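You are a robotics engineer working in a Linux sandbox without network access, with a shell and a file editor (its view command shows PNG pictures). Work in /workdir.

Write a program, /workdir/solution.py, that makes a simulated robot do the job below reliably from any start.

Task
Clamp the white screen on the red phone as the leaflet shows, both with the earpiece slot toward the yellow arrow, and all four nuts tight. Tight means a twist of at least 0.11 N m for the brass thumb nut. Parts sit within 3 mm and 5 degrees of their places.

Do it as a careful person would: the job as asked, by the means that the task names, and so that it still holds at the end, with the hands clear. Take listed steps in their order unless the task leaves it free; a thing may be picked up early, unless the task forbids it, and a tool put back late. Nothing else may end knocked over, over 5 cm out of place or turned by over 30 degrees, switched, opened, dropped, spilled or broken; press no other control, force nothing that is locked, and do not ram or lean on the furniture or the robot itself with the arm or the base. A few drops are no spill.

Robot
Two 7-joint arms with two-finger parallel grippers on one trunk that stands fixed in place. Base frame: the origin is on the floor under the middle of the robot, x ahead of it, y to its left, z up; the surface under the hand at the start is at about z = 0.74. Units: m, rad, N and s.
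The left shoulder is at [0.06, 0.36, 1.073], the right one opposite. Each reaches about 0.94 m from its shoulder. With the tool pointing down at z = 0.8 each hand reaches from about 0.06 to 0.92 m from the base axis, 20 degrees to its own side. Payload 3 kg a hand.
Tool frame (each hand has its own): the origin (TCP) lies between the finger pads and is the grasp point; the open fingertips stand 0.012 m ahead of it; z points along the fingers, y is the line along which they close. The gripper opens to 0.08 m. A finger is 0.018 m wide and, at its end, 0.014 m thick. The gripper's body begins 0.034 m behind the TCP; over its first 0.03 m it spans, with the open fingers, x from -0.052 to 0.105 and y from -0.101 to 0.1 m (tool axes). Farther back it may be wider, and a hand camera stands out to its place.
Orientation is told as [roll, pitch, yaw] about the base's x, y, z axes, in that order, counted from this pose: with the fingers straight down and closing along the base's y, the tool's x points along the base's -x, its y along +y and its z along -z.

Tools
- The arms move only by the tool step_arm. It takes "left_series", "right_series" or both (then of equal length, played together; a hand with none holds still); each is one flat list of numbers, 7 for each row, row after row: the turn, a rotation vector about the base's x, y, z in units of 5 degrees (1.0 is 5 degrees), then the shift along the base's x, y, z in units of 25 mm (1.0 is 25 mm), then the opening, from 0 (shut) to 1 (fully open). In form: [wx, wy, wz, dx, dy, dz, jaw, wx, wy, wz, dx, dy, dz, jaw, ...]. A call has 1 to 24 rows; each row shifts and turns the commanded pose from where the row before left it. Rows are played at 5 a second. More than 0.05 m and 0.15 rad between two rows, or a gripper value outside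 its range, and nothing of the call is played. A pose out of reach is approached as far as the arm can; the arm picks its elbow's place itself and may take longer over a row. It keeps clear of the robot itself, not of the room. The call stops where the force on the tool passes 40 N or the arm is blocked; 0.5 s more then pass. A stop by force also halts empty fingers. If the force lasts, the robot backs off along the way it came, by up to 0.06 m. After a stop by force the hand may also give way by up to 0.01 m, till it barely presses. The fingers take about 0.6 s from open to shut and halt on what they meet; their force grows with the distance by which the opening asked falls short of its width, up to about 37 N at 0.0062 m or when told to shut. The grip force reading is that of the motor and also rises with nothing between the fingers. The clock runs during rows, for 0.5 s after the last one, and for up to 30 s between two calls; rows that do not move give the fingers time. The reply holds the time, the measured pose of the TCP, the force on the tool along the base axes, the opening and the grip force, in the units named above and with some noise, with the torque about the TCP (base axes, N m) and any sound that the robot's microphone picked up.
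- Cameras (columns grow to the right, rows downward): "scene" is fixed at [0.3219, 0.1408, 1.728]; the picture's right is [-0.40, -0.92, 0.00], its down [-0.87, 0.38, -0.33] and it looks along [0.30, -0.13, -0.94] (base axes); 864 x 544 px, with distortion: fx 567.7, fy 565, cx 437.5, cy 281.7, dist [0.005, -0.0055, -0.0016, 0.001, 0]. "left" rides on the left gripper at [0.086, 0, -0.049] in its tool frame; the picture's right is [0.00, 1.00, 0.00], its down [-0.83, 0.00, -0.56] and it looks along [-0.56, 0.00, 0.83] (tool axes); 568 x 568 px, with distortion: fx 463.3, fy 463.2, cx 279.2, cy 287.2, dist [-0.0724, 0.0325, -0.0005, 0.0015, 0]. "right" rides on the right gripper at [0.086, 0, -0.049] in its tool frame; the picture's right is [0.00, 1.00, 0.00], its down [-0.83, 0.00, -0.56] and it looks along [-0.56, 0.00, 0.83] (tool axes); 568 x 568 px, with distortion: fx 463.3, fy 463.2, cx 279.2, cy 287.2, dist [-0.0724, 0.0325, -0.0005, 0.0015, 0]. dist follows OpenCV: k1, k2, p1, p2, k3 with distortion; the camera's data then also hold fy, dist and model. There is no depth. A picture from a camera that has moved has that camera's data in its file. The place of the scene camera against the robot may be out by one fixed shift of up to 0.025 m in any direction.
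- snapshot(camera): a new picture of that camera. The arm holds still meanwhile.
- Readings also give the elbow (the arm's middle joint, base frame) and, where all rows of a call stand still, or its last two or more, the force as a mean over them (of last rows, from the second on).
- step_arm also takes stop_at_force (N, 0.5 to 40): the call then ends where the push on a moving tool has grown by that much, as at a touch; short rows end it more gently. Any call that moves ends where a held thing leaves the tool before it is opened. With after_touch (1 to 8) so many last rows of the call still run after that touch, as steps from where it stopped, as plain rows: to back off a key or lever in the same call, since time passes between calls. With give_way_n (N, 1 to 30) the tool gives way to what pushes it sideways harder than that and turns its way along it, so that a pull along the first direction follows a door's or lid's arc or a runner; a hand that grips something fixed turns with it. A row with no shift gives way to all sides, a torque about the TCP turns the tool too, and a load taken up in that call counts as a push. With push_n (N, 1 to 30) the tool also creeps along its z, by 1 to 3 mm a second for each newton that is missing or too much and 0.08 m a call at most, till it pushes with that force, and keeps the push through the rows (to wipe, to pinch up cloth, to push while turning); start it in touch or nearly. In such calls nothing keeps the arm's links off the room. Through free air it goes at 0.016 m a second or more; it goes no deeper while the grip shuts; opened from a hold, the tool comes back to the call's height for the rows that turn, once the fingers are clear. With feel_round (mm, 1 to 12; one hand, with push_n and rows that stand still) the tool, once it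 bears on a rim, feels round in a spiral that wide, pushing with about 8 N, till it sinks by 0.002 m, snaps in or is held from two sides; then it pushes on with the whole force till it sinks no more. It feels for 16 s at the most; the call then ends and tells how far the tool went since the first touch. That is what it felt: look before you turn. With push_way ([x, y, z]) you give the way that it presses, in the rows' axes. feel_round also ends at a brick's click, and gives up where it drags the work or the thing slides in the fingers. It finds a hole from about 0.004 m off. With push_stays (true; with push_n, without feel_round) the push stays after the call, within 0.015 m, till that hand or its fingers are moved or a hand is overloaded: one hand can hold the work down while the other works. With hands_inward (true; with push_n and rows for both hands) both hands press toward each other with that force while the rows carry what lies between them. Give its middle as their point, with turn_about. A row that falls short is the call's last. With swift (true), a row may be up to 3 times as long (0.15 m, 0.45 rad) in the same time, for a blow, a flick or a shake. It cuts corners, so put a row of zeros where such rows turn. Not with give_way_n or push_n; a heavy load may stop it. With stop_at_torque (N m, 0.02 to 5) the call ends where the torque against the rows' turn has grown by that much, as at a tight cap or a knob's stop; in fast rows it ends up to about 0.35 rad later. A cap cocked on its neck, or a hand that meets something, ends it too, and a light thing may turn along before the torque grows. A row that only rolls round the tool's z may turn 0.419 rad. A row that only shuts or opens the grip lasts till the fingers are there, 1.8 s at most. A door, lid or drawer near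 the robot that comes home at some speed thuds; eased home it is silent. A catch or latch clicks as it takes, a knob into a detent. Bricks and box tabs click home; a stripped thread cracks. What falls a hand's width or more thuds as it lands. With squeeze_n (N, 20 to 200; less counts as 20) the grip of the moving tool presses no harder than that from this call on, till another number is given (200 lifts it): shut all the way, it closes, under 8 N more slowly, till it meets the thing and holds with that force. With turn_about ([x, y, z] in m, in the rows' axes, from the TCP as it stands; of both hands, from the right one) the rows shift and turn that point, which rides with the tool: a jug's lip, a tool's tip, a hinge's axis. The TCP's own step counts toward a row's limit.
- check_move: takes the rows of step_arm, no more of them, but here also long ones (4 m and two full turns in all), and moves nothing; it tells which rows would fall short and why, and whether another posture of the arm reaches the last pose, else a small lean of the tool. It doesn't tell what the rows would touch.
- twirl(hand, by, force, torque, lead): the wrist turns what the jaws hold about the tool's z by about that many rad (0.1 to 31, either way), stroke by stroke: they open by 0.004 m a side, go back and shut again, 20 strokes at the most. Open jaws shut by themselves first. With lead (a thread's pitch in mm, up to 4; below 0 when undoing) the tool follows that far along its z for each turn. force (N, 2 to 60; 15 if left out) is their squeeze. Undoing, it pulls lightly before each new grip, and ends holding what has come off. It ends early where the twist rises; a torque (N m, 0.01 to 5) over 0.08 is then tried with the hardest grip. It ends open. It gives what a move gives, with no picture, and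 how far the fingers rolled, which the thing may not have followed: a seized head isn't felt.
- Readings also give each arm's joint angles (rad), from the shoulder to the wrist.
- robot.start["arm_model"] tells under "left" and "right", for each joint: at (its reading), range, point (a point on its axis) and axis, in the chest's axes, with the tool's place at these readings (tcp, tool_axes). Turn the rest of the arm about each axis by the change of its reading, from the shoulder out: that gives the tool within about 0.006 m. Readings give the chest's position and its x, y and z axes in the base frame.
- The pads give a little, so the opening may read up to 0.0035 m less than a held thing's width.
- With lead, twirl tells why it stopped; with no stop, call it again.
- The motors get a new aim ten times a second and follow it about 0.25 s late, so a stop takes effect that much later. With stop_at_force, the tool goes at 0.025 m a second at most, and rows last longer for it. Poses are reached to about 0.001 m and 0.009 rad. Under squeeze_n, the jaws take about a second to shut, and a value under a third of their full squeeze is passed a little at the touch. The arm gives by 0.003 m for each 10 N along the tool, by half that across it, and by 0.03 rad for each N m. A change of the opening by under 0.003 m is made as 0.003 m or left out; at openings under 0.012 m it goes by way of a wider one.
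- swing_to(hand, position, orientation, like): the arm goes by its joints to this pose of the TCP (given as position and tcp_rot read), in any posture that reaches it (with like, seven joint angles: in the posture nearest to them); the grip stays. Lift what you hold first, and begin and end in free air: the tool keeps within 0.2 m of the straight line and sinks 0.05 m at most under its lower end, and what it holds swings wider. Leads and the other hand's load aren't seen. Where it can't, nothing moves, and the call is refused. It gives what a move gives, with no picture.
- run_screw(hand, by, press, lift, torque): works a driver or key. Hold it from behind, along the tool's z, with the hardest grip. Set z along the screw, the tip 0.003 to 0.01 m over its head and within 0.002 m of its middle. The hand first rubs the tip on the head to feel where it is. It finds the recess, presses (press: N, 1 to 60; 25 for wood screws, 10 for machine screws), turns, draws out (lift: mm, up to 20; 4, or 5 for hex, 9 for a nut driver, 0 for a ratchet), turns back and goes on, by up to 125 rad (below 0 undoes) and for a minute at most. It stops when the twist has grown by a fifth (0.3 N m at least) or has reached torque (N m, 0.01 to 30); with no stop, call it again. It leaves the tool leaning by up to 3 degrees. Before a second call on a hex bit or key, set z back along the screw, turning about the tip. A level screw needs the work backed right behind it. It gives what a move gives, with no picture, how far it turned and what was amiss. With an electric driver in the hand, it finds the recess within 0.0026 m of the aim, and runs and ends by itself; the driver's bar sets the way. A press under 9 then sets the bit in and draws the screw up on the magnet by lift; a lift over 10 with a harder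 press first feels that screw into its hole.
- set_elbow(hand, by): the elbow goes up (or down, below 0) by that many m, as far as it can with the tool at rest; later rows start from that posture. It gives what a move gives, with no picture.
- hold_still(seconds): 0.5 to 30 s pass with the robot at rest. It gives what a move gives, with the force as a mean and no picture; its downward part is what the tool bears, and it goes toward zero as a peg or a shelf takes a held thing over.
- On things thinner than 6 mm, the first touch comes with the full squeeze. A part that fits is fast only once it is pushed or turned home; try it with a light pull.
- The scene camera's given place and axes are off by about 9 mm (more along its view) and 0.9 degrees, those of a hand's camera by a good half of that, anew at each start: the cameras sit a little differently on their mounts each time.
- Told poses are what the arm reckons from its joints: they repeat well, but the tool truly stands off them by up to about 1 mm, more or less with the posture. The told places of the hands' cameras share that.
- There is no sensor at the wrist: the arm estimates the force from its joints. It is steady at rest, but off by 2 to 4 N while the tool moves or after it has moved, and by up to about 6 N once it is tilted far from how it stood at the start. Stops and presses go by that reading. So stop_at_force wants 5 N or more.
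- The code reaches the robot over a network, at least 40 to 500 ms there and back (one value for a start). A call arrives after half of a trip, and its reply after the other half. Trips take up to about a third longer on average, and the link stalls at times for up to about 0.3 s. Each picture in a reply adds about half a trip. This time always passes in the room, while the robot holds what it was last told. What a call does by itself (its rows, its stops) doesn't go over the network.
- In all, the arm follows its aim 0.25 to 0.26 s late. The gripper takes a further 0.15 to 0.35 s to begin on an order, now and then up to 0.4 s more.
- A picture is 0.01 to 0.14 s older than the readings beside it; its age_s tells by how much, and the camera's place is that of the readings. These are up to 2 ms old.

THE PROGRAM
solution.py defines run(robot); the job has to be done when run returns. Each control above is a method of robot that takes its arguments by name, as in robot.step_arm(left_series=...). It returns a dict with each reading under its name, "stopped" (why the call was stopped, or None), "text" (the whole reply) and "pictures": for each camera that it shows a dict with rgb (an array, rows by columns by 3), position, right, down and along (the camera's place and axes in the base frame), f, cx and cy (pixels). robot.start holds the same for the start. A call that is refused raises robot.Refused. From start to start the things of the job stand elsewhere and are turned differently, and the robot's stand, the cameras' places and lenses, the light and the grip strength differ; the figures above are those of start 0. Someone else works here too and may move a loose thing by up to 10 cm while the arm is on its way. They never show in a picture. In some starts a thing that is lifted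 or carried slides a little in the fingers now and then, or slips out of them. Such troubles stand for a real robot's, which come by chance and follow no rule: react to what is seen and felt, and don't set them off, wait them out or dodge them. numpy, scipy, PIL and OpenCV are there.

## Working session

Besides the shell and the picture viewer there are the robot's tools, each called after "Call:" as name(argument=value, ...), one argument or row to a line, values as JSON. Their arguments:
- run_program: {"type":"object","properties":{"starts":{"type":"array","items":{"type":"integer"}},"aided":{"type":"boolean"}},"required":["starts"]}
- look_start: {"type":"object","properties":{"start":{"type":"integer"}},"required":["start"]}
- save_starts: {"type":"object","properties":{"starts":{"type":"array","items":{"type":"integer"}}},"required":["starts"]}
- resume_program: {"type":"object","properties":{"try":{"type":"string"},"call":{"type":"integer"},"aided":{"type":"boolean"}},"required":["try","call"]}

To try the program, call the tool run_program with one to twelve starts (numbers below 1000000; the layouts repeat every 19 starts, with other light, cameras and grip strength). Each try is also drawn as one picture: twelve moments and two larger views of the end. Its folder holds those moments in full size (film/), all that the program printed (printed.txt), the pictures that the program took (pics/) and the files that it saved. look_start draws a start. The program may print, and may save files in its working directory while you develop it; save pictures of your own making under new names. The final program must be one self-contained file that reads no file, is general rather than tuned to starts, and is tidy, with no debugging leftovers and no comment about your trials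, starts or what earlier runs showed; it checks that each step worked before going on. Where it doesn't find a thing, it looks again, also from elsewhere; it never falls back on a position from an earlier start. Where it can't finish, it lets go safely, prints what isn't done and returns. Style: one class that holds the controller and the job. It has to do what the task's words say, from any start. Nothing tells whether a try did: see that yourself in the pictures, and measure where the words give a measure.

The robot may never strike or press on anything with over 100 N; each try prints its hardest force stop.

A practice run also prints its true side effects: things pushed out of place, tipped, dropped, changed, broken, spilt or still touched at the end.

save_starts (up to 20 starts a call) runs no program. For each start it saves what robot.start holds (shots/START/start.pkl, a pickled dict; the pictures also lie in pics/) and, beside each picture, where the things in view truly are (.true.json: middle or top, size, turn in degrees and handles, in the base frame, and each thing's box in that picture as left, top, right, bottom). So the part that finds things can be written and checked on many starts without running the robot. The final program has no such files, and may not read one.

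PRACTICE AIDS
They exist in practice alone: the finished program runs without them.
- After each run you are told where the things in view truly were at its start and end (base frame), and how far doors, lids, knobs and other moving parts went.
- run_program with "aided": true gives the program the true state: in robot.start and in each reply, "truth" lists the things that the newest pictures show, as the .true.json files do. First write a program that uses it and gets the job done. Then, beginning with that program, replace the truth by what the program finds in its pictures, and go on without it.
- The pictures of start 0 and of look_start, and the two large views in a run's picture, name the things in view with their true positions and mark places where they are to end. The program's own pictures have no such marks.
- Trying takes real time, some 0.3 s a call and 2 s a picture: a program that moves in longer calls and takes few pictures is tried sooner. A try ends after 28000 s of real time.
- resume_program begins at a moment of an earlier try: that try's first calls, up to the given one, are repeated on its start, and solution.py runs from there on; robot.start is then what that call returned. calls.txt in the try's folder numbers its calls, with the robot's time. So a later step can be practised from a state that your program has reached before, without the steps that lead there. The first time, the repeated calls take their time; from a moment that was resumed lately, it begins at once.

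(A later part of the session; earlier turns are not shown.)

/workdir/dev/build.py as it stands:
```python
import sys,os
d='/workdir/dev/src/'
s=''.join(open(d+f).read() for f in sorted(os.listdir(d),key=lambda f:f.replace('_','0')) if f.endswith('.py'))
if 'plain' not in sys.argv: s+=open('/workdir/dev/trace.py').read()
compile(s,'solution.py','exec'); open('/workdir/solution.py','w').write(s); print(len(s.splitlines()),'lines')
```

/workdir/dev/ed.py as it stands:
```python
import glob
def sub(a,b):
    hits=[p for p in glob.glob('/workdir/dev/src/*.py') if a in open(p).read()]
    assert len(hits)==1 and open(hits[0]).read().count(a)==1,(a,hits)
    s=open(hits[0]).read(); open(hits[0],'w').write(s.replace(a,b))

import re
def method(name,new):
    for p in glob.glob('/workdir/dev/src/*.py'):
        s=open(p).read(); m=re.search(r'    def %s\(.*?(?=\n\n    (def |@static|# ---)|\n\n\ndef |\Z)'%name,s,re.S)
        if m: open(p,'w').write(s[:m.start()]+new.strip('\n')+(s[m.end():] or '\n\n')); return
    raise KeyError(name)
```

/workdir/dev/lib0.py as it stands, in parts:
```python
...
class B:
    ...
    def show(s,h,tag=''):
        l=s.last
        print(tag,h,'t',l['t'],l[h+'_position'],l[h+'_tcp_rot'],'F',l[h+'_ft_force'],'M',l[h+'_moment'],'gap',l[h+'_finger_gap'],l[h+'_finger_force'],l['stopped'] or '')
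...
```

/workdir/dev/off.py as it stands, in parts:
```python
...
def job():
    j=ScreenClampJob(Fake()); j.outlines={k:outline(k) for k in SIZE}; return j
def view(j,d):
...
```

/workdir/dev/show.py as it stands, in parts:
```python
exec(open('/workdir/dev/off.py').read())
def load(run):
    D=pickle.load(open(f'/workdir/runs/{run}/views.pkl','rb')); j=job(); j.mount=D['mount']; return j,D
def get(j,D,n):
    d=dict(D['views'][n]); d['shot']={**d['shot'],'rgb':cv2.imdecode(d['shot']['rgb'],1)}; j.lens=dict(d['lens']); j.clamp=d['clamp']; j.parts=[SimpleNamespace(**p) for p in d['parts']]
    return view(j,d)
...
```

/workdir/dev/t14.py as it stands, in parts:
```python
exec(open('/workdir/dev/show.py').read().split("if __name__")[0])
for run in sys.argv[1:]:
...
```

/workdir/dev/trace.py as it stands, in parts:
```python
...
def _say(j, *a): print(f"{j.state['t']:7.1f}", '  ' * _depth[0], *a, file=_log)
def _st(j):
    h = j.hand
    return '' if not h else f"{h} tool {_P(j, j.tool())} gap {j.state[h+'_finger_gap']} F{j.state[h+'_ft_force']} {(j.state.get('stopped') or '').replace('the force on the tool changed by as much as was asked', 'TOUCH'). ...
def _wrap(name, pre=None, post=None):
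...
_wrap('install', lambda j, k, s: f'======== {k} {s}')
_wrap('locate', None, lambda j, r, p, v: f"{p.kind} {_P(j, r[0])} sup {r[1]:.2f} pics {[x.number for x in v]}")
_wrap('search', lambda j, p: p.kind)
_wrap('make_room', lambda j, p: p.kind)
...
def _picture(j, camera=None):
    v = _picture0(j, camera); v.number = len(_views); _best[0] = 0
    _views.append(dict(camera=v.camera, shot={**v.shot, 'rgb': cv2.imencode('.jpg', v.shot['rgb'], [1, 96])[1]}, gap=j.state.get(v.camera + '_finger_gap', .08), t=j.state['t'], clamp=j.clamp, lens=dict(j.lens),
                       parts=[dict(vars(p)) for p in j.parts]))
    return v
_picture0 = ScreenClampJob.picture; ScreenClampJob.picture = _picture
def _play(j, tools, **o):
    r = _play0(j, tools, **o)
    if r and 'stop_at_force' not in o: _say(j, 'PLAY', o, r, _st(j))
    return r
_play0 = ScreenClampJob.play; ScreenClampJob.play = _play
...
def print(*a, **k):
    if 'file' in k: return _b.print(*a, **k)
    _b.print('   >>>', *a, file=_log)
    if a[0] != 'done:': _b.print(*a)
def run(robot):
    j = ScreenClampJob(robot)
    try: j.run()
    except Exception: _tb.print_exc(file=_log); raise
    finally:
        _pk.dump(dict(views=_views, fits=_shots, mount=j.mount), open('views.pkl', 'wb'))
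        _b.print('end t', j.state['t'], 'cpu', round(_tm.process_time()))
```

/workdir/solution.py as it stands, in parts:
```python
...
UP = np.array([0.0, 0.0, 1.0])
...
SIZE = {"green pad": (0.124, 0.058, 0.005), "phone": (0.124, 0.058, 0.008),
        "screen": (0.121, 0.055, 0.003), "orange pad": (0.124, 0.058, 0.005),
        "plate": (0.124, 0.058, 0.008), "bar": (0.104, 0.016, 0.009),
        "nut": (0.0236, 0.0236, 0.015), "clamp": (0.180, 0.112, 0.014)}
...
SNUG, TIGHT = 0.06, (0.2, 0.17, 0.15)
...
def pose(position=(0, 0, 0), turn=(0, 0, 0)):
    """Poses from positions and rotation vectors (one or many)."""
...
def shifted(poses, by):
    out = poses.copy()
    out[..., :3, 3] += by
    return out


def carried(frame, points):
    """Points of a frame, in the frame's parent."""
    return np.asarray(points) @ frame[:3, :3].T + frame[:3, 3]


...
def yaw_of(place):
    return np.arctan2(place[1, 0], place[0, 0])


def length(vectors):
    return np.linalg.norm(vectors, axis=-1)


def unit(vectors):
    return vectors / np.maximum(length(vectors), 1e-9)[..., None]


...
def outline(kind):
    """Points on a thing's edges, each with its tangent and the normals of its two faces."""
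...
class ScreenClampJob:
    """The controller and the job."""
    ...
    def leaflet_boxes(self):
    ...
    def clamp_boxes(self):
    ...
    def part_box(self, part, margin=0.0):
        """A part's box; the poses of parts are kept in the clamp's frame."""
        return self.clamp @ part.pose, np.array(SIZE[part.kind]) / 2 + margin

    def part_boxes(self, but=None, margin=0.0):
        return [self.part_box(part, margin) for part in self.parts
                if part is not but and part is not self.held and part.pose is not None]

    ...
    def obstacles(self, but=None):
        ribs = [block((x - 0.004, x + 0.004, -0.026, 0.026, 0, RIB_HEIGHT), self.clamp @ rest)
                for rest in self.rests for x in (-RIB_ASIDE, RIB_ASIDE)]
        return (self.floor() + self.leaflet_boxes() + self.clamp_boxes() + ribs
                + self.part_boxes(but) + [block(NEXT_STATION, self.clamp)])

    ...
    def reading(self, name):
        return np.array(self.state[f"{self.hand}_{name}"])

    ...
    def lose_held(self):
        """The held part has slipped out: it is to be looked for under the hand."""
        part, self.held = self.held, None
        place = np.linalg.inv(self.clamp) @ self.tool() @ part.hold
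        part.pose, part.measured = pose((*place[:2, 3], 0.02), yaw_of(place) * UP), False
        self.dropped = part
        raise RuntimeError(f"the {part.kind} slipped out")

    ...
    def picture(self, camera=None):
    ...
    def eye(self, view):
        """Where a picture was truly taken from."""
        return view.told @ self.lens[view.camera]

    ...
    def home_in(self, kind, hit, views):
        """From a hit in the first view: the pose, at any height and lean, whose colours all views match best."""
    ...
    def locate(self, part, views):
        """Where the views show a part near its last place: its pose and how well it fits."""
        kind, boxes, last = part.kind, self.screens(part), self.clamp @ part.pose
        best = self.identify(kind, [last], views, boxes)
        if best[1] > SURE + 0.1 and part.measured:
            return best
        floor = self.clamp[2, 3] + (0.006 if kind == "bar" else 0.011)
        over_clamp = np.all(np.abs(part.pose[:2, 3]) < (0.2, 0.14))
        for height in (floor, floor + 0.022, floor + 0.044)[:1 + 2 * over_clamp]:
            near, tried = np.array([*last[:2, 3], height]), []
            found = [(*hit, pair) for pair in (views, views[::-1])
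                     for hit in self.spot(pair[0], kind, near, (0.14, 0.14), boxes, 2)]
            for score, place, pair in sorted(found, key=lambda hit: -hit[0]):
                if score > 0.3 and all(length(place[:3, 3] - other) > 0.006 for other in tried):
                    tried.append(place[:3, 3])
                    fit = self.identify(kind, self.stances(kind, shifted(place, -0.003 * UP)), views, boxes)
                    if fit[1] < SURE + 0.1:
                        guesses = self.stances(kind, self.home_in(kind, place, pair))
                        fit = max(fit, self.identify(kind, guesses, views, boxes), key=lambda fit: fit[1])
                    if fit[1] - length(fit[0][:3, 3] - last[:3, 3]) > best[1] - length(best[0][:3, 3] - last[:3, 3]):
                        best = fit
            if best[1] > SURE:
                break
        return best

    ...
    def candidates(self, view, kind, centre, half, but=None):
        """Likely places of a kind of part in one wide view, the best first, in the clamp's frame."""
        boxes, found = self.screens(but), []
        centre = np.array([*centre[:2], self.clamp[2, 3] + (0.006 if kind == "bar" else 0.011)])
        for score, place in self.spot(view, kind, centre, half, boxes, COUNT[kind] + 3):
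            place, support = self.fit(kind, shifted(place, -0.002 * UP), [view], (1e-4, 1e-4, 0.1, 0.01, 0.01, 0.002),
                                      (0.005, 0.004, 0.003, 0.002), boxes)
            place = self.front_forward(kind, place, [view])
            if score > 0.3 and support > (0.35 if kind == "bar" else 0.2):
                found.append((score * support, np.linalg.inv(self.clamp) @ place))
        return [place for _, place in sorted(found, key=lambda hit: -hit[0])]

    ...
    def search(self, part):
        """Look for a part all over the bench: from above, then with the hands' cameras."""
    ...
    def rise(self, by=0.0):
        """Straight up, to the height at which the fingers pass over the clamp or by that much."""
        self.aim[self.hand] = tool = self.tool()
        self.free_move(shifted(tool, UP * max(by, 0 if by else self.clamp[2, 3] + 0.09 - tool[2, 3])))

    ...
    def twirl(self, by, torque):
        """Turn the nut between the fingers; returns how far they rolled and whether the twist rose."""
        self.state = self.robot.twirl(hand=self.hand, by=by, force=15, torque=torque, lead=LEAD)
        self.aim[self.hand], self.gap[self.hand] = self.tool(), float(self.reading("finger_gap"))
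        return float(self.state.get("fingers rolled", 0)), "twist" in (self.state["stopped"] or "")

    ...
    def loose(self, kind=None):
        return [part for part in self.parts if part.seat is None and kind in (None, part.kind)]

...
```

```bash
cd /workdir; python3 - <<'E'
import sys; sys.path.insert(0,'/workdir/dev')
from ed import sub, method
method('part_boxes','''
    def others(self, but):
        return [part for part in self.parts if part is not but and part is not self.held and part.pose is not None]
''')
method('screens','''
    def screens(self, part, above=-0.0005):
        """What hides a part from a camera, or must not be taken for it; other parts count that far above their tops."""
        kind = part and part.kind
        return self.leaflet_boxes() + self.clamp_boxes() + [
            self.part_box(other, (0.004, 0.004, 0.004 if other.kind == kind else above)) for other in self.others(part)]
''')
sub('''                + self.part_boxes(but) + [block''','''                + [self.part_box(part) for part in self.others(but)] + [block''')
sub('''        boxes, found = self.screens(but), []''','''        boxes, found = self.screens(but, 0.004), []''')
sub('''        over_clamp = np.all(np.abs(part.pose[:2, 3]) < (0.2, 0.14))
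        for height in (floor, floor + 0.022, floor + 0.044)[:1 + 2 * over_clamp]:''','''        for height in (floor, floor + 0.022, floor + 0.044):''')
sub('''(0.14, 0.14), boxes, 2)]''','''(0.14, 0.14), self.screens(part, 0.004), 2)]''')
s=open('dev/trace.py').read()
s=s.replace('''def _play(j, tools, **o):
    r = _play0(j, tools, **o)
''','''_rng = np.random.default_rng(int(__import__('re').search(r'start(\\d+)', __import__('os').getcwd() + ' start0').group(1)) + SEED); _drop = [None]; _truth = [[]]
def _pick(j, part, take):
    _drop[0] = None; _pick0(j, part, take)
    part.drops = getattr(part, 'drops', 0)
    if _rng.random() < DROP / (1 + part.drops) ** 2: _drop[0] = j.state['t'] + _rng.uniform(.3, 6.5)
_pick0 = ScreenClampJob.pick; ScreenClampJob.pick = _pick
class _Opener:
    def __init__(s, robot, jaw): s.robot, s.jaw = robot, jaw
    def step_arm(s, **k):
        (name, rows), = k.items(); rows = list(rows)
        rows[-1] = rows[-8] = s.jaw
        return s.robot.step_arm(**{name: rows})
def _play(j, tools, **o):
    if j.held and _drop[0] is not None and not o and j.gap[j.hand] == 0:
        k = max(int((_drop[0] - j.state['t']) / .2), 0)
        if k < min(len(tools), 22):
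            _drop[0] = None; part, robot = j.held, j.robot; part.drops += 1
            rows = np.concatenate([tools, tools[-1:], tools[-1:]])[:k + 2]
            j.robot, j.held = _Opener(robot, min((j.reading('finger_gap') + .014) / .08, 1)), None
            _play0(j, rows); j.robot, j.held = robot, part
            _say(j, 'DROPPED', part.kind, _st(j)); j.lose_held()
    r = _play0(j, tools, **o)
''')
s=s.replace('''def run(robot):
    j = ScreenClampJob(robot)
''','''_NAMES = {'green rubber pad':'green pad','red phone body':'phone','white phone screen':'screen','orange rubber pad':'orange pad','aluminium pressure plate':'plate','black clamp bar':'bar','brass thumb nut':'nut'}
def _true(j, kind, T):
    c = [t for t in _truth[0] if _NAMES.get(t['name']) == kind]
    if not c: return ''
    t = min(c, key=lambda t: length(np.array(t['centre']) - T[:3, 3]))
    return f" TRUE {np.round(carried(np.linalg.inv(j.clamp), t['centre'])*1000).astype(int).tolist()} yaw{t['yaw']} tilt{t['tilt']}"
class _Spy:
    def __init__(s, robot): s._r = robot
    def __getattr__(s, n): return getattr(s._r, n)
    def snapshot(s, **k):
        r = s._r.snapshot(**k); t = r.get('truth') or []
        _truth[0] = t.get('things', []) if isinstance(t, dict) else t
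        return r
if FAST:
    def _run_down(j, nut): j.twirl(3, SNUG); j.rise(); nut.pose = shifted(nut.pose, .005 * UP)
    _seated0 = ScreenClampJob.seated; _install0 = ScreenClampJob.install
    def _install(j, kind, seat):
        try: _install0(j, kind, seat)
        except LookupError as e:
            if kind != 'nut': raise
            print('GAVE UP', e); j.dropped = None
            for p in j.loose('nut'):
                if p.pose is None or getattr(p, 'drops', 0): j.parts.remove(p); break
    ScreenClampJob.run_down = _run_down; ScreenClampJob.tighten = lambda j: None; ScreenClampJob.install = _install
    ScreenClampJob.seated = lambda j, p: p.kind == 'nut' or _seated0(j, p)
def _twist(j, nut, torque):
    if _truth[0]: j.picture()
    before = _true(j, 'nut', j.clamp @ nut.pose); r = _twist0(j, nut, torque)
    if _truth[0]: j.picture(); _say(j, 'nut before', before, 'after', _true(j, 'nut', j.clamp @ nut.pose))
    return r
_twist0 = ScreenClampJob.twist; ScreenClampJob.twist = _twist
def run(robot):
    j = ScreenClampJob(_Spy(robot))
''')
s=s.replace('''sup {r[1]:.2f} pics {[x.number for x in v]}")''','''sup {r[1]:.2f} pics {[x.number for x in v]}" + _true(j, p.kind, r[0]))''')
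s=s.replace('''parts=[dict(vars(p)) for p in j.parts]))''','''parts=[dict(vars(p)) for p in j.parts], rests=list(j.rests), truth=_truth[0]))''')
s=s.replace('''_wrap('search',''','''_wrap('feel_height', None, lambda j, r: f"{j.clamp[2,3]*1000:.1f} {len(r)}")
_wrap('search',''')
open('dev/trace.py','w').write(s)
open('dev/build.py','w').write('''import sys,os
d='/workdir/dev/src/'
s=''.join(open(d+f).read() for f in sorted(os.listdir(d),key=lambda f:f.replace('_','0')) if f.endswith('.py'))
o=dict(DROP=0,FAST=0,SEED=0); o.update(a.split('=') for a in sys.argv[1:] if '=' in a)
if 'plain' not in sys.argv: s+='\\n'+''.join(f'{k} = {v}\\n' for k,v in o.items())+open('/workdir/dev/trace.py').read()
compile(s,'solution.py','exec'); open('/workdir/solution.py','w').write(s); print(len(s.splitlines()),'lines',o)
''')
s=open('dev/show.py').read().replace("j.parts=[SimpleNamespace(**p) for p in d['parts']]","j.parts=[SimpleNamespace(**p) for p in d['parts']]; j.rests=d.get('rests',[])"); open('dev/show.py','w').write(s)
s=open('dev/off.py').read().replace("j.outlines={k:outline(k) for k in SIZE}; ",""); open('dev/off.py','w').write(s)
E
grep -n "part_boxes\|\"rest\"\|gripping" dev/src/* dev/t[68].py; python3 -m pyflakes solution.py 2>&1 | head; cat > dev/t15.py <<'E'
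exec(open('/workdir/dev/show.py').read().split("if __name__")[0])
j,D=load('014_start13')
for a,b,kind in ((41,42,'bar'),(91,92,'nut'),(11,12,'green pad'),(32,33,'plate'),(22,23,'screen')):
    vs=[get(j,D,a),get(j,D,b)]
    tgt=j.eye(vs[1])[:3,3]+.19*j.eye(vs[1])[:3,2]
    p=min((p for p in j.parts if p.kind==kind),key=lambda p:length((j.clamp@p.pose)[:3,3]-tgt))
    t=time.time(); P,s=j.locate(p,vs); t1=time.time()-t
    t=time.time(); H=j.home_in(kind,shifted(P,.03*unit(j.eye(vs[0])[:3,3]-P[:3,3]))@pose(turn=(0,0,.1)) if kind!='bar' else pose(P[:3,3]+.03*unit(j.eye(vs[0])[:3,3]-P[:3,3]),yaw_of(P)*UP),vs); t2=time.time()-t
    print(kind,'%.2f %.1fs'%(s,t1),'homed err',((H-P)[:3,3]*1000).round(1),H[:3,2].round(2),'%.1fs'%t2)
E
python3 dev/t15.py
```

```text
python3.13: No module named pyflakes
bar 0.73 3.4s homed err [2.9 3.8 1.6] [-0.    0.04  1.  ] 0.7s
nut 0.64 0.4s homed err [-0.7 -0.4  1.4] [-0.02  0.03  1.  ] 0.6s
green pad 0.60 0.7s homed err [0.2 1.1 0.6] [0.03 0.01 1.  ] 0.7s
plate 0.70 2.8s homed err [-0.3 -0.3  0.6] [-0.01  0.    1.  ] 0.7s
screen 0.83 4.7s homed err [-21.    8.   27.6] [-0.18 -0.32  0.93] 0.8s
```

```bash
cd /workdir; python3 dev/build.py DROP=0.8 FAST=1
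```

```text
1676 lines {'DROP': '0.8', 'FAST': '1', 'SEED': 0}
```

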